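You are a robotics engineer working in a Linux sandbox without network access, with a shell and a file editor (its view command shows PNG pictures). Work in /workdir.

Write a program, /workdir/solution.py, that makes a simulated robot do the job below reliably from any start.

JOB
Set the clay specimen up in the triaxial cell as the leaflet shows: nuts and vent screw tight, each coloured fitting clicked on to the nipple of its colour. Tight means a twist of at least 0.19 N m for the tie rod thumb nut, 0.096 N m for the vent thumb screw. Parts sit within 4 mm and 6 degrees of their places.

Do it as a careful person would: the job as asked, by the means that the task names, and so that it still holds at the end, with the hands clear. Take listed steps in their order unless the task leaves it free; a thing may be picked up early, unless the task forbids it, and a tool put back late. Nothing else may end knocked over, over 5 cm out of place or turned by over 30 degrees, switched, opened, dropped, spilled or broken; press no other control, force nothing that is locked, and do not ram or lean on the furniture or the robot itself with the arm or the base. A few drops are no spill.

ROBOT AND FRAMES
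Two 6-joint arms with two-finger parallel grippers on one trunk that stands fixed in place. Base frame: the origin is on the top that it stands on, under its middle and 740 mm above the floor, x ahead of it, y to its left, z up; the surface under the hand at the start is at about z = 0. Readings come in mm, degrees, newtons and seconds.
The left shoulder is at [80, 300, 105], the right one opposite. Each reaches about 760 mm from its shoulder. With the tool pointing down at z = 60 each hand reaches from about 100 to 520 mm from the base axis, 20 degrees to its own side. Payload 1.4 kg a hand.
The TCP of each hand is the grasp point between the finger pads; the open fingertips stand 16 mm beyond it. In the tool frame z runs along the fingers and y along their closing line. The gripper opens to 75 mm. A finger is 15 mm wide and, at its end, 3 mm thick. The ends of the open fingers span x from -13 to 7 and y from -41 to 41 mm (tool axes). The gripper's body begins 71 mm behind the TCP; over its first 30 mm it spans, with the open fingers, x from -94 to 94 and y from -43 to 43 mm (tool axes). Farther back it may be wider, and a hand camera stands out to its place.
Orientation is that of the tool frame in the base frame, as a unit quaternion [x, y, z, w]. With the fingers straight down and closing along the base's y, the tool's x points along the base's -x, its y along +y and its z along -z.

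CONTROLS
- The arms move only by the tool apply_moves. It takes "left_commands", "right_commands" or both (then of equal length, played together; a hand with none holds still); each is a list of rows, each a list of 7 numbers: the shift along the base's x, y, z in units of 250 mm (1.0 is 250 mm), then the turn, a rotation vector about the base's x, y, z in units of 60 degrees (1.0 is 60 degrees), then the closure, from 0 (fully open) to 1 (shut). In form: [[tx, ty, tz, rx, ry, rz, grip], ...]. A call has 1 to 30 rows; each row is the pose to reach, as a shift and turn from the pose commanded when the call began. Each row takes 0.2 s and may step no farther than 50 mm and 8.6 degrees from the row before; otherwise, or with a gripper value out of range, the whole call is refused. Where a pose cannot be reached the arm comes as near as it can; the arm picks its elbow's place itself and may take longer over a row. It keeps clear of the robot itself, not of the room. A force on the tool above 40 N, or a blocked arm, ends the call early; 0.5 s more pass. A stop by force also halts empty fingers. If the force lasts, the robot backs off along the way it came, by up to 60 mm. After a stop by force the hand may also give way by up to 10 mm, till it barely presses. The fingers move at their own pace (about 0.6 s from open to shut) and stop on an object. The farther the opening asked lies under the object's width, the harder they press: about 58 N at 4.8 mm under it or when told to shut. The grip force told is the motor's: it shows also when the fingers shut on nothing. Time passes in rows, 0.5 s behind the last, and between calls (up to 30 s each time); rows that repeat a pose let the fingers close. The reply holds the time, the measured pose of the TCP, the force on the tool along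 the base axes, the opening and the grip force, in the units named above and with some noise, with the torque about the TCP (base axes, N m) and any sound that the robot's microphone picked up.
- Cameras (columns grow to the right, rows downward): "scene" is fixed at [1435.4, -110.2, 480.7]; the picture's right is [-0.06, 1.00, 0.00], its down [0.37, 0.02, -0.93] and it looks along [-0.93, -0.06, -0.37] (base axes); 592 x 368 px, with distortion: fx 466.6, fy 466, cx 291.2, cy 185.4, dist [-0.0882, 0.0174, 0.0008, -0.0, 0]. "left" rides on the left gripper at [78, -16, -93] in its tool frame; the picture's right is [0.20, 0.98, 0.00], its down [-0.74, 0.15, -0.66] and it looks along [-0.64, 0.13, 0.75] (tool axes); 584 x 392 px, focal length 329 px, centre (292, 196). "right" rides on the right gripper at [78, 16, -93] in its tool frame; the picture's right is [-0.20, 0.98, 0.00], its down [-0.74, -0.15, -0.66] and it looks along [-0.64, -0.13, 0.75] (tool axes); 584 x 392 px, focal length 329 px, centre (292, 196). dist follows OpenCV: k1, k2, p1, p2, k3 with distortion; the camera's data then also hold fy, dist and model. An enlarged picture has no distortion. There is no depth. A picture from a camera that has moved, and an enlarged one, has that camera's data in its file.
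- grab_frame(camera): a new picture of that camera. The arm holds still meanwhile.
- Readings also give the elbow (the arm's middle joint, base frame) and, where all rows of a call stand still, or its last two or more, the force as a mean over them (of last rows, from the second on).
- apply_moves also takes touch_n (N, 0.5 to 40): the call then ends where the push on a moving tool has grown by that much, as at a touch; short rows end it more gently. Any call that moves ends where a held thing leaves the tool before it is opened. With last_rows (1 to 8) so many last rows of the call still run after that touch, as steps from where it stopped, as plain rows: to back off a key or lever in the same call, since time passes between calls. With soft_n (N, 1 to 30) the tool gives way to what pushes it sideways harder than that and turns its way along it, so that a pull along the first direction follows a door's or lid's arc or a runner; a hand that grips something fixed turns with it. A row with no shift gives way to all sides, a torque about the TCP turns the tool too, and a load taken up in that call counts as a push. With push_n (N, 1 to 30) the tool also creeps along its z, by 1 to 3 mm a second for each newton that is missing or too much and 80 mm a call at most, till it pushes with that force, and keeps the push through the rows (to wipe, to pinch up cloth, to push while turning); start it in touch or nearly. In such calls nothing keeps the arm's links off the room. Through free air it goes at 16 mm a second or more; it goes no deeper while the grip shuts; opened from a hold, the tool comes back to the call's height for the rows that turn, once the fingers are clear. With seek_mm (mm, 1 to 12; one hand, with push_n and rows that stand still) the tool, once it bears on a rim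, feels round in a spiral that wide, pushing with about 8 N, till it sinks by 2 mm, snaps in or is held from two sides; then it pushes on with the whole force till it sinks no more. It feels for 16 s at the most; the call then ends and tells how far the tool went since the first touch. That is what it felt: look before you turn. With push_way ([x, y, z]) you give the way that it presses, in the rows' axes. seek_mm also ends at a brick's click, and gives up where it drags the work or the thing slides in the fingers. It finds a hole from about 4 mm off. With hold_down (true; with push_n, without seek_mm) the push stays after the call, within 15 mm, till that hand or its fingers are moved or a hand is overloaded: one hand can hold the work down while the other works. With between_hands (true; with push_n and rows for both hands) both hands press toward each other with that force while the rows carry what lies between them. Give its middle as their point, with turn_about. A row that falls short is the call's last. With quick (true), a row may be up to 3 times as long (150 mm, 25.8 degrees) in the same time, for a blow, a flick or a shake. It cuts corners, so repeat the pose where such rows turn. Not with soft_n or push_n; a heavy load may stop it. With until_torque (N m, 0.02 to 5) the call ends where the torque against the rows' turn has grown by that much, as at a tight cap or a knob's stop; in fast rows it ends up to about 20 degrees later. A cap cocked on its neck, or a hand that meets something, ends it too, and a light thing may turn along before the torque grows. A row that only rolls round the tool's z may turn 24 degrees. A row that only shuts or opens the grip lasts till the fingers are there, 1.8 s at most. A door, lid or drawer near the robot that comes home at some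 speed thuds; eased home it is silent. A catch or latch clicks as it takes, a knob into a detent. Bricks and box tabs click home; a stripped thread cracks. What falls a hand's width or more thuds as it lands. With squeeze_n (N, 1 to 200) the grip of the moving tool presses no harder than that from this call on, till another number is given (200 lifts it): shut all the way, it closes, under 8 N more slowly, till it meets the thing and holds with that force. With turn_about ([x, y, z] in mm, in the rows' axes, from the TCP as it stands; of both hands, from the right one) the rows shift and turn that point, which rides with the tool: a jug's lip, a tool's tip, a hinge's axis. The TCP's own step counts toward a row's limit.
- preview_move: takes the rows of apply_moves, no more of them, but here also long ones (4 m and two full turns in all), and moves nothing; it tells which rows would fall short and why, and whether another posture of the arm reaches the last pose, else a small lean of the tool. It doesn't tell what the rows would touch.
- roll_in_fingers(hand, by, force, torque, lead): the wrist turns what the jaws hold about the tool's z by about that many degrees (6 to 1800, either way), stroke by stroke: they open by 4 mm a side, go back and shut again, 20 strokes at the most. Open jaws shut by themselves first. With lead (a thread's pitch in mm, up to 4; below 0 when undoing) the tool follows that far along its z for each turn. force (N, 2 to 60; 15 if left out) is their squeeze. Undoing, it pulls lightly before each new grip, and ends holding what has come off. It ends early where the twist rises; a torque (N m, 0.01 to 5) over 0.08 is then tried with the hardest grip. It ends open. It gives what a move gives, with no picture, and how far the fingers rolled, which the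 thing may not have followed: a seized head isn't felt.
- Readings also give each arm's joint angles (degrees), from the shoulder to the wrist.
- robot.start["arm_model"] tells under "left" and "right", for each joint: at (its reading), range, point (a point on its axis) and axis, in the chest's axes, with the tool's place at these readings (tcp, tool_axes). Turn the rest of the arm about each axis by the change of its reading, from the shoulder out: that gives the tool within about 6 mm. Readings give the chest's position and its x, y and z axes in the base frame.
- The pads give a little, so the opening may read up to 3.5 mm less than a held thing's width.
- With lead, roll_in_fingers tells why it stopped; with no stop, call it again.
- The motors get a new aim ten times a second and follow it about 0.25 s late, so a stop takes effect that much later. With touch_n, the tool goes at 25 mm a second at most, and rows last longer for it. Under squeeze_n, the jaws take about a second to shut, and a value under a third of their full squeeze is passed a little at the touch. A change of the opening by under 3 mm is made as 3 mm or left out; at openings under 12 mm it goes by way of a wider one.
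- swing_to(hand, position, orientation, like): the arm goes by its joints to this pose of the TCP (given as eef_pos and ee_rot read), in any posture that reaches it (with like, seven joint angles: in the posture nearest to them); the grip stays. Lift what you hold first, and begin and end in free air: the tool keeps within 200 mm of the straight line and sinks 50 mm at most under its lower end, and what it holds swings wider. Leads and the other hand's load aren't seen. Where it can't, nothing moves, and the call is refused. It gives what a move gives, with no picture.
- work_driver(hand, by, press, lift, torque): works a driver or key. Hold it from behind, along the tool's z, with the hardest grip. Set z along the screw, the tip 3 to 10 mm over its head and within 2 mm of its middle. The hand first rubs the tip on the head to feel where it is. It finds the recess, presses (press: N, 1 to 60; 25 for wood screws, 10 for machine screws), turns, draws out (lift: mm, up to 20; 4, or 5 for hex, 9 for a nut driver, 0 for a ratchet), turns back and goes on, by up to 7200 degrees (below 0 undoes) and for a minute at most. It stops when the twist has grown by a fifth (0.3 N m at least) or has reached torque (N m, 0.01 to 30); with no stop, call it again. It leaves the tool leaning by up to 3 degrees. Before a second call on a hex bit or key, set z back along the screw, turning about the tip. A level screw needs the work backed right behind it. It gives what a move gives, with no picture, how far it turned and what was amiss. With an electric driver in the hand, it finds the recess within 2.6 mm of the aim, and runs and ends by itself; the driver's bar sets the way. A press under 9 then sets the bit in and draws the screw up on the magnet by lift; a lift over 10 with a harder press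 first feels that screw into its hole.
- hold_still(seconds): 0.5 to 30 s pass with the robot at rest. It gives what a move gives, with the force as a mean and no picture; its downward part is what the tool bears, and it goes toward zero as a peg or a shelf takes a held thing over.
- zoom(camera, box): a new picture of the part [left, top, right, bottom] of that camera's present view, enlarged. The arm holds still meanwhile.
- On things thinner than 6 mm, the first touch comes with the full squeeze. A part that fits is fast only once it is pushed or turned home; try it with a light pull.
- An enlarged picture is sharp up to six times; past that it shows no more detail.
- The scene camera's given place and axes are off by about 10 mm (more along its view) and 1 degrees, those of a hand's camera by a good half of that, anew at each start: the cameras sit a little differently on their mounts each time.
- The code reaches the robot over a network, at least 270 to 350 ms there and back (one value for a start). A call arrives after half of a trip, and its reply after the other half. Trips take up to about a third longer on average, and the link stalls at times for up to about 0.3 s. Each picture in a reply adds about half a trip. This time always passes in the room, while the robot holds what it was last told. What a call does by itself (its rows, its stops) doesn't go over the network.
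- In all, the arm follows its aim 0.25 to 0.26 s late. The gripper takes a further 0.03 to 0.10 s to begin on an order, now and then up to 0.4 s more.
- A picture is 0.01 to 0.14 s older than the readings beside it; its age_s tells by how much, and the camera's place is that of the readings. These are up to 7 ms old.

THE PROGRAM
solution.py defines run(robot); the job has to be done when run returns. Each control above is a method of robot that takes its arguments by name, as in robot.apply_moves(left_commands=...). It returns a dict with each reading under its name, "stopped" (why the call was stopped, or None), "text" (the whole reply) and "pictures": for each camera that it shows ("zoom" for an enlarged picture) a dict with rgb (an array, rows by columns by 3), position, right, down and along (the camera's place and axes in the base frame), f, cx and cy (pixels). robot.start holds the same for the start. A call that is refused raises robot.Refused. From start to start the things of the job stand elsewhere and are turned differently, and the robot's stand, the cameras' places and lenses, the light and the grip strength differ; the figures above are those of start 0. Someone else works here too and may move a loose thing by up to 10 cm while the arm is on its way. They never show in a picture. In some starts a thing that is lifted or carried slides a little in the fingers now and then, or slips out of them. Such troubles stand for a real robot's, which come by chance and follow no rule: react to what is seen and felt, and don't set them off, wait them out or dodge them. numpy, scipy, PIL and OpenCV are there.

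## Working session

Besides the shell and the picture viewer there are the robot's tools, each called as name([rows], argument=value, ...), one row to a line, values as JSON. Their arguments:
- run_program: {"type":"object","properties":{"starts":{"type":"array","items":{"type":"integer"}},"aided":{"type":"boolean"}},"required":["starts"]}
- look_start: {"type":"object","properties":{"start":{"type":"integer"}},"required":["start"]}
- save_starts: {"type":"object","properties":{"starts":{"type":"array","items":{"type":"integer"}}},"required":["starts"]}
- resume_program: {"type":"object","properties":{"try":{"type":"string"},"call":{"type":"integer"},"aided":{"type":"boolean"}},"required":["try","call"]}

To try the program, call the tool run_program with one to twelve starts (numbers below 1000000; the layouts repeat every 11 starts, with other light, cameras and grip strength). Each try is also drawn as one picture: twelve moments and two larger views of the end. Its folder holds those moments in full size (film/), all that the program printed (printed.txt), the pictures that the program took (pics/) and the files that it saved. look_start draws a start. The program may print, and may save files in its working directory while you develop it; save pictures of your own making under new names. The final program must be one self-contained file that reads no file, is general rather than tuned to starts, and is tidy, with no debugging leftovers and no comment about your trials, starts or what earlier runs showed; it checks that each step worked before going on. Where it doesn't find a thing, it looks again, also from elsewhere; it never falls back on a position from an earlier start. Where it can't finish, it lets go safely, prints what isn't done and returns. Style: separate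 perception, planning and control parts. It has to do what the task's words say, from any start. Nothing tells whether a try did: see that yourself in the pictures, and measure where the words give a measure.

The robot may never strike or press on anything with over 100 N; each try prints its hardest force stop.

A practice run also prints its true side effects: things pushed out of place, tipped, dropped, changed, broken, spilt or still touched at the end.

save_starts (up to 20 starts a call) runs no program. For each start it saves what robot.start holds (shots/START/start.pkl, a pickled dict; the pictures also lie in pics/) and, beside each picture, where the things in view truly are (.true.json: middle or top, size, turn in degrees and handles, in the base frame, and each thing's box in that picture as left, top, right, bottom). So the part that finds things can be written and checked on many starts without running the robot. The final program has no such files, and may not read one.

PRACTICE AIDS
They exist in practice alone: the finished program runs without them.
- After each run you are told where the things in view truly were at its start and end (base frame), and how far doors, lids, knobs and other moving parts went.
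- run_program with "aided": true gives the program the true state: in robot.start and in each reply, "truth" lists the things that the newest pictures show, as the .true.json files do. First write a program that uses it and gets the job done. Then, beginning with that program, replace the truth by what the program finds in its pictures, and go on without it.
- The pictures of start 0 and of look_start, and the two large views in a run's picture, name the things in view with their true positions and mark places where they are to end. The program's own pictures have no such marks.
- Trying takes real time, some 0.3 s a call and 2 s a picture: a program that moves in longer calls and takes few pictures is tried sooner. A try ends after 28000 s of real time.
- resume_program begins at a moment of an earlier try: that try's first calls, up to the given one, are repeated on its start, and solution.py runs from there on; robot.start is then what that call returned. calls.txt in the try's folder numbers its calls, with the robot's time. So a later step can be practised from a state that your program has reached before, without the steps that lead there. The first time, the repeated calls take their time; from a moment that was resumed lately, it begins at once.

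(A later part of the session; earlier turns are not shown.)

View /workdir/v/a.png

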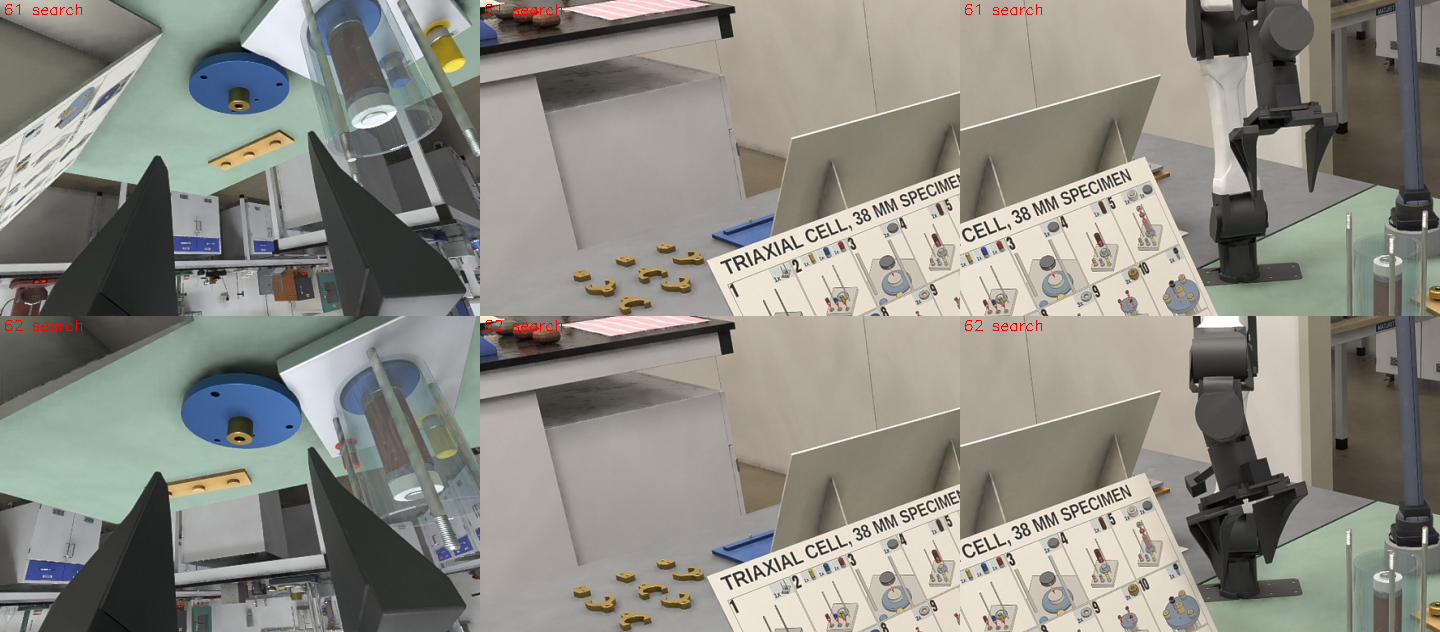

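```bash
cd /workdir; awk '/^## tighten_nuts/{f=1} f' logs/082_start414/log.txt | cut -c1-420 | tail -n +41 | grep -v -E 'twist|shut' | head -44; cat src/e_kin.py | sed -n 1,89p
```

```text
  call1502 t2395 stopped in row 11 (right hand): the torque grew by the amount asked
  TIGHT 441.8001037651967
  arc (46, -18, 96)
  at r[365.6 -72.3 227.4] miss[ 0.7 -1.  -0.2] c1508 w38.9 
  look#153 c1512 True [0.89] 2s hand[ 1.3 -3.  -0.4][-0.   0.2  0. ] nut[-0.5  0.1 -1.6]0
  z 178.82
  settle 1.1 0.0,1.0,0.4
  call1516 t2418 stopped in row 2 (right hand): the torque grew by the amount asked
  TIGHT 1.2091092966305723
  arc (38, -30, 78)
  at r[ 421.6 -144.6  225.7] miss[-2.   1.6 -1.9] c1522 w39.0 
  look#154 c1526 True [0.87] 2s hand[ 0.5 -1.3 -1. ][0.4 0.4 0.6] nut[ 0.4 -0.  -0.5]-0
  z 179.05
  settle 0.5 -0.2,-0.2,-0.4
  call1530 t2438 stopped in row 3 (right hand): the torque grew by the amount asked
  TIGHT 8.90751635286341
  arc (42, -24, 90)
  call1536 t2447 right hand out of reach, approached as far as the arm can: row 3 (row 3: joint 4 at its end (1 is at the shoulder); short by 6.0 mm and 1.0 degrees)
  !!! a pose was out of reach tighten_nuts>tighten_all>tighten>straddle>go>travel>follow>play>play 
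  at l[259.6 506.3 298.9] miss[-2.3  0.7  1.3] c1538 w75.0 
## tighten_nuts() try1 t2454 c1538 real2936
  arc (42, -6, 60)
  at r[353.9 -66.6 229.3] miss[0.1 1.3 2.8] c1541 w39.4 
  look#155 c1544 True [0.94] 1s hand[ 0.8 -1.3 -1.2][0.2 0.1 0.4] nut[ 0.  -0.  -0.1]0
  z 178.69
  settle 1.3 0.7,-0.4,1.0
  call1548 t2468 stopped in row 3 (right hand): the torque grew by the amount asked
  TIGHT 2.6008991553130727
  arc (30, -12, 66)
  at r[ 418.5 -143.6  229.9] miss[-2.5 -0.6  2.3] c1554 w39.5 
  look#156 c1557 True [0.81] 1s hand[ 1.6 -0.7 -0.8][-0.   0.5 -0.4] nut[ 0.9 -0.2 -0. ]0
  z 179.00
  settle 0.8 -0.4,-0.6,-0.4
  call1561 t2490 stopped in row 9 (right hand): the torque grew by the amount asked
  TIGHT 45.103387703651435
  arc (30, -18, 78)
  at r[ 326.4 -161.8  228.6] miss[ 0.7 -0.6 -0.2] c1567 w39.5 
  look#157 c1570 True [0.88] 1s hand[ 2.2 -2.2 -1.2][ 0.6  0.5 -0.1] nut[ 0.1  0.2 -1.3]-0
  z 179.01
  settle 0.4 0.3,-0.1,-0.2
  call1574 t2511 stopped in row 4 (right hand): the torque grew by the amount asked
  TIGHT 19.304904921355728
  arc (46, -6, 60)
  at r[353.7 -71.7 227.3] miss[-0.3 -2.6  1.4] c1580 w39.0 


# =====================================================================================
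# The arms' kinematics (joint angles in degrees, without the unused third reading)
# =====================================================================================
SIDE_SIGN = {'left': -1, 'right': 1}
JOINT_LOW = np.array([-148.0, -88, 2, -88, 2, -118])
JOINT_HIGH = np.array([173.0, 118, 175, 88, 178, 118])
POINTING_DOWN = np.diag([-1.0, 1, -1])
UPPER_ARM, FOREARM, WRIST_DROP = 264.0, np.array([245.0, 0, 60]), 74.0
WRIST_TO_TCP = np.array([-44.0, 0, -166.25])


def arm_root(side):
    return np.array([60.0, -300.0 * SIDE_SIGN[side], 105.0])


def arm_chain(side, joints):
    """The tool's pose, and a point on and the direction of each joint's axis."""
    sign, q = SIDE_SIGN[side], np.asarray(joints) * DEG
    r1 = rot_z(sign * q[0])
    r2 = r1 @ rot_y(q[1])
    r3 = r2 @ rot_y(q[2] - np.pi / 2)
    r4 = r3 @ rot_y(q[3] - np.pi / 2)
    r5 = r4 @ rot_x(-sign * (q[4] - np.pi / 2))
    r6 = r5 @ rot_z(-sign * q[5])
    shoulder = arm_root(side) + 20 * r1[:, 0]
    elbow = shoulder + UPPER_ARM * r2[:, 2]
    bend = elbow + r3 @ FOREARM
    wrist = bend - WRIST_DROP * r4[:, 2]
    points = np.array([arm_root(side), shoulder, elbow, bend, wrist, wrist])
    axes = np.array([sign * UP, r1[:, 1], r1[:, 1], r1[:, 1], -sign * r4[:, 0], -sign * r5[:, 2]])
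    return Pose(r6 @ POINTING_DOWN, wrist + r6 @ WRIST_TO_TCP), points, axes


def tool_pose(side, joints):
    return arm_chain(side, joints)[0]


def levers(side, joints, point=(0, 0, 0)):
    """For each joint, its torque per newton at a point of the tool's frame and per newton metre."""
    tool, points, axes = arm_chain(side, joints)
    return np.c_[np.cross(axes, tool(point) - points) / 1000, axes]


def tool_slopes(side, joints, point=(0, 0, 0)):
    """How a point of the tool's frame shifts and the tool turns for a degree of each joint."""
    return levers(side, joints, point).T * np.repeat((1000, 1), 3)[:, None] * DEG


def solve_joints(side, pose):
    """The joint angles, elbow up, for a pose of the tool; None where it is too far."""
    sign, r6 = SIDE_SIGN[side], pose.rot @ POINTING_DOWN
    wrist = pose.pos - r6 @ WRIST_TO_TCP - arm_root(side)
    swing = bearing(wrist)
    rest = rot_z(-swing) @ r6
    pitch = np.arctan2(rest[0, 2], rest[2, 2])
    out = np.hypot(wrist[0], wrist[1]) - 20 + WRIST_DROP * np.sin(pitch)
    up = wrist[2] + WRIST_DROP * np.cos(pitch)
    fore = norm(FOREARM)
    cosine = (out ** 2 + up ** 2 - UPPER_ARM ** 2 - fore ** 2) / (2 * UPPER_ARM * fore)
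    if abs(cosine) > 1:
        return None
    fold = np.arccos(cosine)
    q2 = np.arctan2(out, up) - np.arctan2(fore * np.sin(fold), UPPER_ARM + fore * cosine)
    q3 = fold + np.arctan2(FOREARM[2], FOREARM[0])
    return np.array([sign * swing, q2, q3, wrap(pitch + np.pi - q2 - q3),
                     np.pi / 2 + sign * np.arcsin(np.clip(rest[1, 2], -1, 1)),
                     -sign * np.arctan2(rest[1, 0], rest[1, 1])]) / DEG


def joint_room(joints):
    return float(min((joints - JOINT_LOW).min(), (JOINT_HIGH - joints).min()))


def aim(azimuth, tilt):
    """The tool turned `tilt` degrees from straight down towards `azimuth`, closing line level.

    The camera is on the side away from the azimuth; a negative tilt brings it on top.
    """
    return rot_z(azimuth * DEG) @ rot_y(-tilt * DEG) @ POINTING_DOWN


def camera_mount(side):
    """The hand camera's nominal pose in the tool's frame."""
    s = SIDE_SIGN[side]
    along = unit([-0.6428, -0.1315 * s, 0.7547])
    right = unit([-0.2004 * s, 0.9797, 0])
    return Pose(np.c_[right, np.cross(along, right), along], (78.0, 16.0 * s, -93.0))
```

```bash
cd /workdir; awk '/^## tighten_nuts\(\) try1/{f=1} f' logs/082_start414/log.txt | cut -c1-250 | grep -E '^##|arc|TIGHT|out of reach, ' | cut -c1-200; grep -h 'out of reach, ' logs/0[678]*/log.txt | wc -l; grep -l 'out of reach, ' logs/0[678]*/log.txt; sed -n 1,60p dev/dry2.py
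```

```text
## tighten_nuts() try1 t2454 c1538 real2936
  arc (42, -6, 60)
  TIGHT 2.6008991553130727
  arc (30, -12, 66)
  TIGHT 45.103387703651435
  arc (30, -18, 78)
  TIGHT 19.304904921355728
  arc (46, -6, 60)
  TIGHT 2.315975078997127
  arc (30, -12, 66)
  TIGHT 11.366332118315825
  arc (42, 24, 90)
  call1606 t2560 right hand out of reach, approached as far as the arm can: row 5 (row 5: joint 4 at its end (1 is at the shoulder); short by 8.0 mm and 3.0 degrees)
## tighten_nuts() try2 t2561 c1607 real3069
  arc (42, -6, 60)
  TIGHT 1.550469323268345
  arc (46, 18, 72)
  TIGHT 4.929034773730336
  arc (42, 24, 90)
  TIGHT 8.205446987348324
  arc (46, -6, 60)
  TIGHT 2.5222683367499883
  arc (30, -12, 66)
  TIGHT 13.196034165629442
  arc (42, 24, 90)
  call1677 t2664 right hand out of reach, approached as far as the arm can: row 5 (row 5: joint 4 at its end (1 is at the shoulder); short by 9.0 mm and 3.0 degrees)
## tighten_nuts() try3 t2666 c1678 real3186
  arc (42, -6, 60)
  TIGHT 2.1723868328970184
  arc (30, -12, 66)
  TIGHT 16.212256231128464
  arc (42, 24, 90)
  call1707 t2710 right hand out of reach, approached as far as the arm can: row 6 (row 6: joint 4 at its end (1 is at the shoulder); short by 7.0 mm and 3.0 degrees)
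## tighten_nuts() try4 t2712 c1708 real3235
  arc (42, -6, 60)
  TIGHT 2.0100676740678693
  arc (30, -12, 66)
  TIGHT 17.8609364755132
  arc (42, 24, 90)
  call1737 t2757 right hand out of reach, approached as far as the arm can: row 6 (row 6: joint 4 at its end (1 is at the shoulder); short by 7.0 mm and 3.0 degrees)
## tighten_nuts() try5 t2758 c1738 real3286
  arc (42, -6, 60)
  TIGHT 1.4358772661120156
  arc (34, -24, 72)
  TIGHT 2.5512293649780418
  arc (42, 24, 90)
  call1767 t2801 right hand out of reach, approached as far as the arm can: row 2 (row 2: joint 4 at its end (1 is at the shoulder); short by 10.0 mm and 2.0 degrees)
## end t2809 c1771 real3340 cpu305
29
logs/062_start223/log.txt
logs/062_start230/log.txt
logs/063_start334/log.txt
logs/065_start353/log.txt
logs/065_start354/log.txt
logs/065_start359/log.txt
logs/072_start1005/log.txt
logs/076_start394/log.txt
logs/076_start398/log.txt
logs/082_start414/log.txt
"""kinematic dry run of the whole job with surveyed worlds: python3 dry2.py [starts]"""
import sys,pickle,time,traceback,glob; sys.path.insert(0,'/workdir/dev')
import sol
from sol import *
np.set_printoptions(precision=1,suppress=True,linewidth=170)
M=pickle.load(open('/workdir/dev/models.pkl','rb'))
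class Rb:
    class Refused(Exception): pass
    def __init__(s,st): s.start=pickle.load(open(f'/workdir/shots/{st%11}/start.pkl','rb')); s.t=0; s.calls=0
J=None; V='-v' in sys.argv
def play(a,aims,closures=None,**o):
    if not len(aims): return
    k=3 if o.get('quick') else 1; P=[tool_pose(a.side,q) for q in [a.aim]+list(aims)]
    for p,q in zip(P,P[1:]):
        d,t=apart(p,q); assert d<=50*k and t<=8.6*k,('row',d,t)
    if closures: a.closure=closures[-1]
    a.aim=aims[-1]; a.robot.t+=len(aims)*.2+.9; a.robot.calls+=1
    a.joints=a.model.reading(a.wanted,a.weight,a.push); a.opening=75*(1-a.closure)
    if a.opening<1: a.opening=a.width if a.load else HOLDS[J.tgt.name].width-1.5
    if 'until_torque' in o: a.joints=a.aim=aims[0]; a.locate(); a.wanted=a.posture; raise Stopped('torque')
    a.heard='snap'; a.torque=np.array([0,0,.3]); a.locate()
Arm.play=play; Arm.pause=lambda a,s:None; Arm.resync=lambda a:None
for n in('look','in_hand','place_hand'): setattr(Sight,n,lambda *a,**k:True)
def find_again(s,a,b): raise Trouble('find_again '+b.name)
Skills.find_again=find_again
def wrap_(cls,name,show):
    f=getattr(cls,name)
    def g(s,*a,**k):
        r=f(s,*a,**k); show(s,a,r); return r
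    setattr(cls,name,g)
OUT=[]
def gs(r): return 'NONE' if r[1] is None else f'{r[0]:.2f} az{r[1].azimuth:.0f} t{r[1].tilt}'+(f' s{r[1].side}' if r[1].side else '')
wrap_(Planner,'grip',lambda s,a,r:OUT.append(gs(r)+(f' @{r[2].pose.pos[:2].round()}' if r[2] and not r[2].parent else '')))
wrap_(Planner,'slide',lambda s,a,r:OUT.append(gs(r)+(f' {a[1].pose.pos[:2].round()},{a[1].pose.yaw/DEG:.0f}->{r[2].pos[:2].round()},{r[2].yaw/DEG:.0f}' if r[2] else '')))
wrap_(Planner,'azimuth',lambda s,a,r:OUT.append(f'->az{r:.0f}'))
wrap_(Planner,'arc',lambda s,a,r:OUT.append(f'arc{r and tuple(map(int,r))}'))
wrap_(Planner,'side_view',lambda s,a,r:OUT.append('EYE'+('none' if r is None else str(a[0].model.chain(r)[0].pos.round()) if V else '')))
wrap_(Planner,'hook',lambda s,a,r:OUT.append(f'hook{len(r[0])} tilt{np.arccos(-r[0][0].axis[2])/DEG:.0f} {r[1].pos[:2].round()},{r[1].yaw/DEG:.0f}'))
wrap_(Skills,'stand_aside',lambda s,a,r:OUT.append('aside'))
RT={}
def timed(n):
    f=getattr(Space,n)
    def g(s,*a):
        t=time.process_time(); r=f(s,*a); t=time.process_time()-t
        if n=='random_route' or r is None or t>4 or (V and s.loaded):
            z='' if not(r and s.loaded) else ' z'+','.join(f'{(s.model.chain(q)[0]@s.movers[-1][1]).pos[2]:.0f}' for q in r[::2])
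            OUT.append(f'<{n[:3]}{"L"*s.loaded} {r and len(r)} {t:.0f}s{z}>'); RT[n]=1
        return r
    setattr(Space,n,g)
if __name__=='__main__': timed('lattice_route'); timed('random_route')
co=Skills.close_on
def close_on(s,a,g): s.tgt=g.body; return co(s,a,g)
Skills.close_on=close_on
st=Skills.straddle
def straddle(s,a,b): s.tgt=b; return st(s,a,b)
Skills.straddle=straddle
def setup(s):
    global J
    rb=Rb(s); J=Job(rb); W,cam,_=pickle.load(open(f'/workdir/dev/sw{s}.pkl','rb'))
    for b in W: b.shape=SHAPES[b.name]; b.home=Frame(b.local,b.parent); b.lost=False
```

```bash
cd /workdir && wc -l src/*.py && grep -n "def \|^class " src/h_arm.py src/i_skills.py src/j_job.py src/g_plan.py | head -200
```

```text
   340 src/a_geometry.py
   183 src/b_parts.py
   460 src/d_fit.py
   280 src/d_sight.py
    89 src/e_kin.py
   143 src/f_hand.py
   194 src/g_plan.py
   538 src/g_tasks.py
   237 src/h_arm.py
   416 src/i_skills.py
   389 src/j_job.py
  3269 total
src/h_arm.py:6:class Stopped(Trouble):
src/h_arm.py:10:class Arm:
src/h_arm.py:20:    def __init__(self, robot, side):
src/h_arm.py:35:    def note(self, reply):
src/h_arm.py:37:        def value(name):
src/h_arm.py:55:    def locate(self):
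src/h_arm.py:62:    def forget(self):
src/h_arm.py:67:    def believe(self):
src/h_arm.py:73:    def pose(self):
src/h_arm.py:77:    def held(self):
src/h_arm.py:82:    def point(self):
src/h_arm.py:86:    def call(self, control, **arguments):
src/h_arm.py:94:    def play(self, aims, closures=None, **options):
src/h_arm.py:113:    def pause(self, seconds):
src/h_arm.py:117:    def feel_load(self):
src/h_arm.py:125:    def paced(self, aims, pace):
src/h_arm.py:135:    def resync(self):
src/h_arm.py:144:    def aim_for(self, posture):
src/h_arm.py:150:    def posture_for(self, pose):
src/h_arm.py:157:    def postures(self, poses):
src/h_arm.py:160:    def follow(self, postures, pace, hold=0):
src/h_arm.py:168:    def line(self, pose, pace=12.0, hold=0):
src/h_arm.py:174:    def steer(self, pose, height=0.4, lever=(8, 8, 3), point=None):
src/h_arm.py:189:    def miss(self, pose):
src/h_arm.py:192:    def settle(self, pose, within=0.8, tries=5, **weights):
src/h_arm.py:200:    def pressing(self, pose, force):
src/h_arm.py:206:    def press(self, pose, force, hold=1):
src/h_arm.py:211:    def grip(self, opening, squeeze=FULL_SQUEEZE, hold=3):
src/h_arm.py:215:    def take(self, body, point):
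src/h_arm.py:229:    def part_with(self, parent):
src/h_arm.py:236:def closure_for(opening):
src/i_skills.py:9:class Skills:
src/i_skills.py:12:    def __init__(self, robot):
src/i_skills.py:19:    def travel(self, arm, goal, margin=16, pace=36):
src/i_skills.py:37:    def go(self, arm, pose):
src/i_skills.py:41:    def stand_aside(self, arm):
src/i_skills.py:44:    def watch(self, point):
src/i_skills.py:60:    def stop_watching(self):
src/i_skills.py:64:    def look(self, arm, point, half, target=None, doubt=STANDING):
src/i_skills.py:69:    def find_again(self, arm, body):
src/i_skills.py:81:    def search_from(self, arm, body, point, turn, reach):
src/i_skills.py:93:    def fetch(self, arm, body, choose):
src/i_skills.py:106:    def clear_way(self, body, choose):
src/i_skills.py:117:    def make_handy(self, arm, body):
src/i_skills.py:126:    def shift(self, arm, grip, place):
src/i_skills.py:135:    def pick(self, arm, grip):
src/i_skills.py:142:    def close_on(self, arm, grip):
src/i_skills.py:161:    def check_hold(self, arm):
src/i_skills.py:168:    def way_to(self, arm, seat):
src/i_skills.py:174:    def back_out(arm):
src/i_skills.py:184:    def lower(arm, tool):
src/i_skills.py:194:    def check_seated(arm, tool, within):
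src/i_skills.py:201:    def bear_down(self, arm, tool, force, within=4.0):
src/i_skills.py:208:    def release(arm, seat, spread_by=12.0):
src/i_skills.py:216:    def rise_from(arm, body):
src/i_skills.py:219:    def leave(self, arm, seat, height=0.0):
src/i_skills.py:226:    def stand(self, arm, seat, within=14.0):
src/i_skills.py:235:    def put_back(self, arm):
src/i_skills.py:250:    def put_in_holder(self, arm):
src/i_skills.py:261:    def stack(self, arm, seat):
src/i_skills.py:282:    def insert(self, arm, seat, tool, mouth, half=45, lever=(8, 8, 3)):
src/i_skills.py:284:        def sunk():
src/i_skills.py:305:    def check_free(arm, pose):
src/i_skills.py:310:    def feel_for_hole(arm, pose, sunk, twist):
src/i_skills.py:320:    def descend(arm, tool, to, step=6.0, lever=(8, 8, 3)):
src/i_skills.py:327:    def click(arm, tool):
src/i_skills.py:349:    def swing(arm, body, tilt, start, end, step, force=0.0):
src/i_skills.py:356:    def straddle(self, arm, body):
src/i_skills.py:369:    def gauge(self, arm, body):
src/i_skills.py:372:    def run_down(self, arm, body, seat, leave):
src/i_skills.py:396:    def tighten(self, arm, body):
src/i_skills.py:414:    def insist(seen, what):
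src/j_job.py:10:class Job(Skills):
src/j_job.py:13:    def __init__(self, robot):
src/j_job.py:17:    def steps(self):
src/j_job.py:44:    def carry_out(self, step, *arguments):
src/j_job.py:61:    def seat(self, at, **how):
src/j_job.py:64:    def top(self):
src/j_job.py:67:    def bring(self, arm, name, seat):
src/j_job.py:78:    def install(self, name, seat, put, height=3.0):
src/j_job.py:80:        def on_seat(part):
src/j_job.py:104:    def occupant(self, name, seat):
src/j_job.py:107:    def find_parts(self):
src/j_job.py:118:    def find_hidden(self):
src/j_job.py:125:    def calibrate(self, arm):
src/j_job.py:139:    def connect(self, colour):
src/j_job.py:156:    def park(self, name, spots=None):
src/j_job.py:168:    def park_specimen(self):
src/j_job.py:175:    def park_pad(self):
src/j_job.py:185:    def swing_rest(self):
src/j_job.py:201:    def relocate(self, rest):
src/j_job.py:205:    def slide_rest(self, choose):
src/j_job.py:219:    def return_rest(self):
src/j_job.py:226:    def pile_disc(self, height):
src/j_job.py:233:    def pile_seat(self, height):
src/j_job.py:236:    def pile(self, name, height):
src/j_job.py:239:    def put_on_pile(self, name, seat):
src/j_job.py:243:    def set_chamber(self):
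src/j_job.py:247:    def put_chamber(self, name, seat):
src/j_job.py:264:    def set_head(self):
src/j_job.py:269:    def put_head(self, name, seat):
src/j_job.py:279:    def start_on(self, name, seat, mouth, half=45, lever=(8, 8, 3)):
src/j_job.py:290:    def rod_seat(self, rod, height):
src/j_job.py:293:    def set_washer(self, rod):
src/j_job.py:296:    def put_washer(self, name, seat):
src/j_job.py:309:    def put_screw(self, name, seat):
src/j_job.py:322:    def start_nut(self, rod):
src/j_job.py:325:    def run_nut(self, rod):
src/j_job.py:330:    def tighten_all(self, screws):
src/j_job.py:341:    def tighten_nuts(self):
src/j_job.py:344:    def vent_seat(self):
src/j_job.py:347:    def start_vent(self):
src/j_job.py:350:    def run_vent(self):
src/j_job.py:353:    def tighten_vent(self):
src/j_job.py:356:    def set_ram(self):
src/j_job.py:359:    def put_ram(self, name, seat):
src/j_job.py:365:    def withdraw(self):
src/j_job.py:378:def run(robot):
src/g_plan.py:17:class Space:
src/g_plan.py:24:    def __init__(self, model, bodies, opening, load=None, by_hand=(), by_load=()):
src/g_plan.py:35:    def hand_gap(self, tool, limit):
src/g_plan.py:49:    def sight_gap(self, eye, point, limit):
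src/g_plan.py:58:    def gap(self, joints, limit):
src/g_plan.py:75:    def ease(self, poses):
src/g_plan.py:91:    def sweep(self, a, b):
src/g_plan.py:95:    def passable(self, a, b, margin):
src/g_plan.py:106:    def route(self, start, goal, wanted):
src/g_plan.py:113:        def margin(joints):
src/g_plan.py:122:    def lattice_route(self, start, goal, margin):
src/g_plan.py:131:        def posture_at(node):
src/g_plan.py:137:        def clear(joints):
src/g_plan.py:140:        def toll(layers):
src/g_plan.py:143:        def lengths(steps):
src/g_plan.py:146:        def to_come(nodes):
src/g_plan.py:169:    def random_route(self, start, goal, margin, wanted):
src/g_plan.py:190:    def straighten(self, path, margin):
```

```bash
cd /workdir && cat src/h_arm.py
```

```text
# =====================================================================================
# Control: one arm
# =====================================================================================
class Stopped(Trouble):
    """The robot ended a move early."""


class Arm:
    """Moves one arm to true poses and keeps the frames of its links and hand up to date.

    The joints are springs, so a force is made by aiming past the wanted posture.
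    """
    PLAY = np.array([0.13, 0.05, 0.05, 0.05, 0.05, 0.05])
    STIFFNESS = np.array([80.0, 80, 80, 10, 10, 10]) * DEG
    FRICTION = np.array([0.15, 0.4, 0.15, 0.25, 0.25, 0.15])
    RELUCTANCE = np.array([1.0, 2.0, 1.3, 0.35, 0.35, 0.2])

    def __init__(self, robot, side):
        self.robot, self.side = robot, side
        self.model = ArmModel(side)
        self.hand = Frame(Pose())
        self.camera, self.grasp = Frame(camera_mount(side), self.hand), Frame(Pose(), self.hand)
        self.fingers = [Body('finger', FINGERS[sign], Pose(), self.hand) for sign in FINGERS]
        self.palm = Body('palm', PALMS[side], Pose(), self.hand)
        self.links = [Body('link', shape, Pose()) for shape in LINKS]
        self.load, self.width, self.weight = None, 0.0, 0.0
        self.origin, self.first_grasp, self.bound_for = None, None, None
        self.push, self.bias, self.slack = np.zeros(6), np.zeros(6), np.zeros(6)
        self.closure, self.joints, self.heard = 0.0, None, ''
        self.note(robot.start)
        self.aim, self.wanted, self.in_step = self.joints, self.posture, False

    def note(self, reply):
        """Takes in the readings of a reply."""
        def value(name):
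            return np.array(reply[f'{self.side}_{name}'], float)

        self.read = Pose(Rotation.from_quat(value('ee_rot')).as_matrix(), value('eef_pos'))
        joints = np.delete(value('joint angles'), 2)
        rough = tool_pose(self.side, joints)
        slopes = tool_slopes(self.side, joints) / ArmModel.UNITS[:, None]
        miss = np.r_[self.read.pos - rough.pos, turn_of(self.read.rot @ rough.rot.T) / DEG]
        joints += np.linalg.solve(slopes.T @ slopes + np.eye(6), slopes.T @ miss)
        if self.joints is not None:
            self.slack = np.clip(self.slack + (joints - self.joints) / self.PLAY, -1, 1)
        self.joints, self.text = joints, reply.get('text', '')
        self.heard += ''.join(line for line in self.text.splitlines() if line.startswith('heard'))
        self.torque, self.opening = value('ft_torque'), float(value('gripper_width'))
        for finger, sign in zip(self.fingers, FINGERS):
            finger.local = Pose(None, (0, sign * self.opening / 2, 0))
        self.locate()

    def locate(self):
        self.factors = self.model.factors(self.joints, self.slack, self.weight, self.push)
        self.posture = self.model.true_joints(self.joints, self.factors)
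        self.hand.local, points, _ = self.model.chain(self.posture)
        for link, start, end in zip(self.links, points[1:], points[2:]):
            link.local = Pose(rot_of(turn_between(UP, end - start)), start)

    def forget(self):
        """Drops the last picture's correction of the hand's frame."""
        self.model.trim = Pose()
        self.locate()

    def believe(self):
        """Keeps the correction that a fit made to the hand's frame, for the moves nearby."""
        self.model.trim = Pose()
        self.model.trim = self.model.chain(self.posture)[0].inverse() @ self.pose

    @property
    def pose(self):
        return self.hand.local

    @property
    def held(self):
        """The load's pose in the tool's frame."""
        return self.grasp.local @ self.load.local

    @property
    def point(self):
        """The load's foot, or else the pads' lower corner, in the tool's frame."""
        return self.held(HOLDS[self.load.name].at) if self.load else CORNER

    def call(self, control, **arguments):
        try:
            reply = control(**arguments)
        except self.robot.Refused as refusal:
            raise Trouble(f'the robot refused a move ({refusal})') from refusal
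        self.note(reply)
        return reply

    def play(self, aims, closures=None, **options):
        """Plays joint aims as rows."""
        closures = [self.closure] * len(aims) if closures is None else closures
        for first in range(0, len(aims), 30):
            start, rows = tool_pose(self.side, self.aim), []
            for joints, self.closure in zip(aims[first:first + 30], closures[first:]):
                pose = tool_pose(self.side, joints)
                rows.append([*((pose.pos - start.pos) / 250), *(turn_of(pose.rot @ start.rot.T) / (60 * DEG)),
                             self.closure])
            reply = self.call(self.robot.apply_moves, **{self.side + '_commands': rows}, **options)
            self.aim = joints
            stopped = reply.get('stopped') or 'out of reach' in self.text and 'a pose was out of reach'
            if stopped:
                self.aim, self.wanted, self.in_step = self.joints, self.posture, False
                self.push, self.bias = np.zeros(6), np.zeros(6)
                self.pause(1.0)
                raise Stopped(stopped)
            self.feel_load()

    def pause(self, seconds):
        self.call(self.robot.hold_still, seconds=seconds)
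        self.feel_load()

    def feel_load(self):
        """A load that has slipped out has to be looked for, beginning on the table under the hand."""
        if self.load and self.opening < self.width - min(3, self.width / 2):
            body = self.part_with(None)
            body.place(upright(body.middle * (1, 1, 0), body.pose.yaw))
            body.lost = True
            raise Trouble(f'the {body.name} slipped out of the fingers')

    def paced(self, aims, pace):
        """Rows about `pace` millimetres apart that lead from the present aim through the given ones."""
        way = [self.aim]
        for joints in aims:
            way += list(np.linspace(way[-1], joints, 2 + int(np.abs(joints - way[-1]).max() / 1.5))[1:])
        poses = [tool_pose(self.side, joints) for joints in way]
        marks = np.cumsum([0] + [max(distance, 5.5 * angle) + 1e-9 for distance, angle in map(apart, poses, poses[1:])])
        places = np.linspace(0, marks[-1], 2 + int(marks[-1] / pace))[1:]
        return list(np.transpose([np.interp(places, marks, column) for column in np.transpose(way)]))

    def resync(self):
        """After a stop the robot's aim is unknown; a swing in free air sets it anew."""
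        if not self.in_step:
            pose = tool_pose(self.side, self.joints)
            self.aim, self.in_step = self.joints, True
            self.call(self.robot.swing_to, hand=self.side, position=pose.pos.tolist(),
                      orientation=Rotation.from_matrix(pose.rot).as_quat().tolist(),
                      like=np.insert(self.joints, 2, 0).tolist())

    def aim_for(self, posture):
        """The aim at which the arm stands in a true posture, bearing its load and its push."""
        middle = self.held(self.load.shape.middle) if self.load else CORNER
        burden = levers(self.side, posture, middle)[:, 2] * 9.81 * self.weight
        return self.model.reading(posture, self.weight, self.push) + (burden + self.push) / self.STIFFNESS + self.bias

    def posture_for(self, pose):
        """The true posture for a pose. Where that is too far off, the tool leans outward a little."""
        posture = self.model.solve(self.model.leaned(pose, self.point, -4, 12))
        if self.model.room(posture) <= -4:
            raise Trouble(f'the {self.side} arm does not reach that far')
        return posture

    def postures(self, poses):
        return [self.posture_for(pose) for pose in poses]

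    def follow(self, postures, pace, hold=0):
        """Goes through true postures, ending a little past the last to make up for friction."""
        self.bias, self.push, self.wanted = np.zeros(6), np.zeros(6), postures[-1]
        aims = [self.aim_for(posture) for posture in postures]
        self.bias = self.FRICTION * np.clip(aims[-1] - (aims[-2] if len(aims) > 1 else self.aim), -1, 1)
        rows = self.paced(aims[:-1] + [aims[-1] + self.bias], pace)
        self.play(rows + rows[-1:] * hold)

    def line(self, pose, pace=12.0, hold=0):
        """Moves the tool in a straight line."""
        distance, angle = apart(self.pose, pose)
        shares = np.linspace(0, 1, 2 + int(max(distance, 5 * angle) / 10))[1:]
        self.follow(self.postures([between(self.pose, pose, share) for share in shares]), pace, hold)

    def steer(self, pose, height=0.4, lever=(8, 8, 3), point=None):
        """One step to a pose, leaning against the error that friction left in the last step.

        An error in height counts `height` times, and a turn by its `lever` in millimetres.
        """
        if norm(self.miss(pose)) > 45:
            raise Trouble(f'the {self.side} hand is not where it should be')
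        point = self.point if point is None else point
        wanted, weights = self.model.chain(self.wanted)[0], np.r_[1, 1, height, lever]
        miss = weights * np.r_[wanted(point) - self.pose(point), turn_of(wanted.rot @ self.pose.rot.T)]
        slopes = weights[:, None] * tool_slopes(self.side, self.posture, point)
        step = np.linalg.solve(slopes.T @ slopes + np.diag(self.RELUCTANCE ** 2), slopes.T @ miss)
        self.bias, self.wanted = np.clip(self.bias + 0.6 * step, -2, 2), self.posture_for(pose)
        self.play(self.paced([self.aim_for(self.wanted)], 10))

    def miss(self, pose):
        return pose(self.point) - self.pose(self.point)

    def settle(self, pose, within=0.8, tries=5, **weights):
        """Steers to a pose a few millimetres off and tells how far from it the arm stays."""
        for _ in range(tries):
            if norm(self.miss(pose) * (1, 1, 0.6)) < within:
                break
            self.steer(pose, **weights)
        return norm(self.miss(pose))

    def pressing(self, pose, force):
        """The aim at which the tool, if it is held up in this pose, presses down with this force."""
        self.wanted = self.posture_for(pose)
        self.push = -force * levers(self.side, self.wanted, self.point)[:, 2]
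        return self.aim_for(self.wanted)

    def press(self, pose, force, hold=1):
        self.bias = np.zeros(6)
        rows = self.paced([self.pressing(pose, force)], 12)
        self.play(rows + rows[-1:] * hold)

    def grip(self, opening, squeeze=FULL_SQUEEZE, hold=3):
        self.closure = closure_for(opening)
        self.play([self.aim] * hold, squeeze_n=squeeze)

    def take(self, body, point):
        """Notes that the fingers have shut on a body at this point."""
        self.origin = Bed(body.pose) if body.tipped else Seat(body.pose)
        self.origin.attach(body.parent)
        closing = self.pose.rot[:, 1]
        upward = body.pose.axis if abs(body.pose.axis @ closing) < 0.7 else UP
        forward = unit(np.cross(closing, upward))
        self.grasp.place(Pose(np.c_[forward, np.cross(upward, forward), upward], point))
        body.attach(self.grasp)
        seen = self.grasp.local
        squared = rot_of(turn_between(seen.rot[:, 1], (0, 1, 0))) @ seen.rot
        self.grasp.local = self.first_grasp = Pose(squared, seen.pos * (1, 0, 1))
        self.load, self.width, self.weight = body, self.opening, HOLDS[body.name].weight

    def part_with(self, parent):
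        """Notes that the load now rests on a body, or on the table."""
        body, self.load, self.weight, self.bound_for = self.load, None, 0.0, None
        body.attach(parent)
        return body


def closure_for(opening):
    return float(np.clip(1 - opening / FULL_OPENING, 0, 1))
```

```bash
cd /workdir && cat src/g_plan.py && sed -n 1,70p src/i_skills.py
```

```text
# =====================================================================================
# Planning: clearances and paths
# =====================================================================================
FINGERS = {sign: finger_shape(sign) for sign in (1, -1)}
PALMS = {side: palm_shape(side) for side in SIDE_SIGN}
LINKS = [Shape().drum(55, -55, length + 55) for length in (UPPER_ARM, norm(FOREARM), WRIST_DROP)]
SHOULDERS = {side: Body('shoulder', Shape().drum(72, 0, 185), Pose(None, arm_root(side) * (1, 1, 0)))
             for side in SIDE_SIGN}
FULL_OPENING = 75.0
LINK_RADIUS, OWN_RADIUS = 39.0, 62.0
LATTICE = np.array([24.0, 24.0, 15.0])
NEIGHBOURS = grid(*[(-1, 0, 1)] * 3)


class Space:
    """The room that one arm has among the bodies, with a given opening and load.

    `load` is a shape and its pose in the tool's frame. The hand may touch the bodies in
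    `by_hand` and the load those in `by_load` (None there stands for the table).
    """

    def __init__(self, model, bodies, opening, load=None, by_hand=(), by_load=()):
        self.model, self.by_hand, self.loaded = model, by_hand, bool(load)
        self.movers = [(FINGERS[sign], Pose(None, (0, sign * opening / 2, 0)), by_hand) for sign in FINGERS]
        self.movers.append((PALMS[model.side], Pose(), ()))
        if load:
            self.movers.append((*load, by_load))
        self.bodies = [(body, body.pose.inverse(), body.pose(body.shape.skin)) for body in bodies]
        self.tops = [skin[:, 2].max() for _, _, skin in self.bodies]
        self.middles = np.array([body.middle for body in bodies])
        self.extents = np.array([body.shape.extent for body in bodies])

    def hand_gap(self, tool, limit):
        """How near the hand and its load come to anything, if it is nearer than the limit."""
        for shape, local, allowed in self.movers:
            pose = tool @ local
            points, back = pose(shape.skin), pose.inverse()
            if None not in allowed:
                limit = min(limit, points[:, 2].min())
            apart = np.linalg.norm(self.middles - pose(shape.middle), axis=1) - self.extents - shape.extent
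            for i in np.flatnonzero(apart < limit):
                body, inverse, skin = self.bodies[i]
                if body not in allowed:
                    limit = min(body.shape.gap(inverse(points), limit), shape.gap(back(skin), limit))
        return limit

    def sight_gap(self, eye, point, limit):
        """How near a line of sight comes to anything that the hand may not touch."""
        line = np.linspace(eye, point + 22 * unit(eye - point), 14)
        near = np.linalg.norm(self.middles - line[7], axis=1) - self.extents < norm(eye - point) / 2 + limit
        for body, inverse, _ in (self.bodies[i] for i in np.flatnonzero(near)):
            if body not in self.by_hand:
                limit = body.shape.gap(inverse(line), limit)
        return limit

    def gap(self, joints, limit):
        tool, (root, shoulder, elbow, bend, wrist, _), axes = self.model.chain(joints)
        knee = elbow + np.cross(bend - elbow, axes[2]) / 10
        ends = ((shoulder, elbow, 6), (elbow - 10 * axes[2], elbow + 10 * axes[2], 2), (knee, bend, 9),
                (bend, wrist, 3), (wrist, wrist + 50 * unit(np.cross(axes[2], bend - wrist)), 2))
        links = np.vstack([np.linspace(*end) for end in ends])
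        near = min(limit + LINK_RADIUS, links[:, 2].min())
        lowest = links[:, 2].min()
        for (body, inverse, _), top in zip(self.bodies, self.tops):
            if top > lowest - near:
                near = body.shape.gap(inverse(links), near)
        near = min(near - LINK_RADIUS, (wrist - root) @ unit(shoulder - root) - OWN_RADIUS)
        if joints[2] > 110:
            own = np.vstack([np.linspace(root * (1, 1, 0), root, 4), np.linspace(shoulder, elbow, 9)])
            near = PALMS[self.model.side].gap(tool.inverse()(own), near + OWN_RADIUS) - OWN_RADIUS
        return self.hand_gap(tool, near)

    def ease(self, poses):
        """How freely the arm takes all these poses: about 1 at best, and under 0 if it cannot."""
        room, gap, postures = 18.0, 16.0, []
        for pose in poses:
            postures.append(self.model.solve(pose))
            room = min(room, self.model.room(postures[-1]) - 1)
            if room < 0:
                return -1.0
        for joints in postures:
            gap = self.gap(joints, gap)
            if gap < 2:
                return -1.0
        room, gap = room / 18, (gap - 2) / 14
        twisted = max(abs(joints[4] - 90) / 250 + abs(joints[5]) / 500 for joints in postures)
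        return min(room, gap) * (0.8 + 0.1 * (room + gap) - twisted)

    def sweep(self, a, b):
        """About how far any part of the hand moves between two postures."""
        return float(np.abs(b - a) @ (600, 600, 520, 330, 260, 150)) * DEG

    def passable(self, a, b, margin):
        """Whether the straight way between two postures keeps the margin that each posture needs."""
        length, done = max(self.sweep(a, b), 1e-6), 0.0
        while done < length:
            joints = a + (b - a) * done / length
            gap, needed = self.gap(joints, 90), margin(joints)
            if gap < needed:
                return False
            done += max(gap - needed / 2, 5)
        return True

    def route(self, start, goal, wanted):
        """Postures that lead from start to goal in straight steps, or None.

        The margin grows from what there is at the two ends to the wanted one.
        """
        ends = [(end, self.gap(end, wanted + 1) - 1) for end in (start, goal)]

        def margin(joints):
            return min(wanted, *(gap + 0.08 * self.sweep(joints, end) for end, gap in ends))

        direct = [start, goal] if self.passable(start, goal, margin) else None
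        if self.loaded:
            return self.lattice_route(start, goal, margin) or direct or self.random_route(start, goal, margin, wanted)
        path = direct or self.lattice_route(start, goal, margin)
        return self.straighten(path, margin) if path else self.random_route(start, goal, margin, wanted)

    def lattice_route(self, start, goal, margin):
        """The cheapest way from point to point of a lattice, on which the tool turns evenly, or None.

        A load is thus kept upright. It is also kept low, so that it has little way to fall.
        """
        root, (first, last) = arm_root(self.model.side), (self.model.chain(end)[0] for end in (start, goal))
        turns = [Pose(rot_z(-bearing(end.pos - root)) @ end.rot) for end in (first, last)]
        span, room = np.rint((last.pos - first.pos) / LATTICE), min(8, *map(self.model.room, (start, goal))) - 4

        def posture_at(node):
            gone, left = norm(LATTICE * node), norm(LATTICE * (span - node))
            share = gone ** 1.5 / (gone ** 1.5 + left ** 1.5)
            point = first.pos + LATTICE * node + share * (last.pos - first.pos - LATTICE * span)
            return self.model.solve(Pose(rot_z(bearing(point - root)) @ between(*turns, share).rot, point))

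        def clear(joints):
            return self.model.room(joints) > room and self.gap(joints, margin(joints) + 1) > margin(joints)

        def toll(layers):
            return 1 + self.loaded * np.minimum(layers - min(span[2], 0), 4) / 2

        def lengths(steps):
            return np.array([np.hypot(*(LATTICE * steps).T[:2]), np.abs(LATTICE[2] * steps[:, 2])])

        def to_come(nodes):
            level, upright_way = lengths(span - nodes)
            climb = upright_way * toll(np.linspace(nodes[:, 2], span[2], 9)).mean(axis=0)
            return 1.6 * level + 0.8 * (toll(span[2]) - 1) * np.minimum(level, 170) + 1.1 * climb

        queue, paths, barred = [(0.0, 0.0, (0, 0, 0), None)], {}, set()
        while queue and norm(LATTICE * span) > 2 * apart(*turns)[1] and len(paths) < 1500:
            _, cost, node, before = heappop(queue)
            if node in paths or node in barred:
                continue
            path = paths.get(before, []) + [posture_at(node)]
            if not clear(path[-1]):
                barred.add(node)
            elif not before or all(map(clear, np.linspace(*path[-2:], 2 + int(self.sweep(*path[-2:]) / 45))[1:-1])):
                if np.array_equal(node, span):
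                    return path
                paths[node], nodes = path, NEIGHBOURS + node
                costs = cost + lengths(NEIGHBOURS).sum(axis=0) * toll(nodes[:, 2])
                for hope, cost, step in zip(costs + to_come(nodes), costs, nodes):
                    if step[2] >= min(span[2], 0):
                        heappush(queue, (hope, cost, tuple(step), node))
        return None

    def random_route(self, start, goal, margin, wanted):
        """A way found by growing trees of postures from both ends, or None."""
        chance = np.random.default_rng(0)
        trees = [[[start]], [[goal]]]
        for turn in range(600):
            own, other = trees[turn % 2], trees[1 - turn % 2]
            wish = start + (goal - start) * chance.uniform(-0.2, 1.2)
            wish = wish + chance.normal((0, -14, -5, 0, 0, 0), (15, 15, 15, 20, 15, 25)) * (1 + turn / 200)
            wish = np.clip(wish, JOINT_LOW + (8, 8, 20, 8, 8, 8), JOINT_HIGH - 8)
            branch = min(own, key=lambda path: self.sweep(path[-1], wish))
            step = branch[-1] + (wish - branch[-1]) * min(1, chance.uniform(60, 400) / self.sweep(branch[-1], wish))
            too_high = self.model.chain(step)[0].pos[2] > 500
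            if too_high or self.gap(step, 50) < wanted or not self.passable(branch[-1], step, margin):
                continue
            own.append(branch + [step])
            facing = min(other, key=lambda path: self.sweep(path[-1], step))
            if self.passable(step, facing[-1], margin):
                path = own[-1] + facing[::-1]
                return self.straighten(path[::-1] if turn % 2 else path, margin)
        return None

    def straighten(self, path, margin):
        if len(path) <= 2:
            return path
        last = next((i for i in range(len(path) - 1, 1, -1) if self.passable(path[0], path[i], margin)), 1)
        return [path[0]] + self.straighten(path[last:], margin)


# =====================================================================================
# Control: picking, placing, fitting and screwing
# =====================================================================================
CARRYING_PACE = 22.0  # millimetres a row


class Skills:
    """What the two arms can do, by the planner's choices and checked by sight and touch."""

    def __init__(self, robot):
        self.left, self.right = Arm(robot, 'left'), Arm(robot, 'right')
        self.sight = Sight(robot)
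        self.plan = Planner(self.sight.bodies, (self.left, self.right))
        self.eye, self.watched = None, None  # the left arm and a point of the cell, while it is watched from the side
        self.failures = 0                    # at the present step

    def travel(self, arm, goal, margin=16, pace=36):
        """Takes an arm to a posture, round the things and the other arm."""
        for _ in range(3):
            if self.plan.surroundings(arm).gap(arm.posture, 10) < (4 if arm.load else 9):
                arm.line(raised(arm.pose, 5, 14))
        arm.forget()
        other = self.plan.other(arm)
        away = np.abs(other.posture - self.plan.aside(other)).max() < 5
        route = self.plan.route(arm, goal, margin, 5 if away else 30)
        if route is None and not away and other.load is None:
            self.stand_aside(other)
            route = self.plan.route(arm, goal, margin, 5)
        if route is None:
            raise Trouble(f'there is no free way for the {arm.side} arm')
        self.eye = None if arm is self.eye else self.eye
        arm.resync()
        arm.follow(route, CARRYING_PACE if arm.load else pace, hold=1)

    def go(self, arm, pose):
        arm.forget()
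        self.travel(arm, arm.posture_for(pose))

    def stand_aside(self, arm):
        self.travel(arm, self.plan.aside(arm), 30, 42)

    def watch(self, point):
        """Has the left hand's camera watch a point from the side, where it can.

        After repeated troubles the left arm stays away, as it may be what hinders the right one.
        """
        posture = None if self.eye or self.failures % 3 == 2 else self.plan.side_view(self.left, point)
        if posture is not None:
            try:
                self.left.grip(FULL_OPENING, hold=1)
                self.travel(self.left, posture, 25)
            except Trouble:
                return self.stand_aside(self.left)
            self.left.pause(1.5)
            self.sight.place_hand(self.left)
            self.eye, self.watched = self.left, point

    def stop_watching(self):
        if self.eye:
            self.stand_aside(self.eye)

    def look(self, arm, point, half, target=None, doubt=STANDING):
        arm.pause(0.7)
        watched = self.eye and self.eye is not arm and norm((point - self.watched)[:2]) < 70
        return self.sight.look(arm, point, half, target, doubt, self.eye if watched else None)

    def find_again(self, arm, body):
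        """Looks for a body from one viewpoint after another, first nearby and then all over the table."""
```

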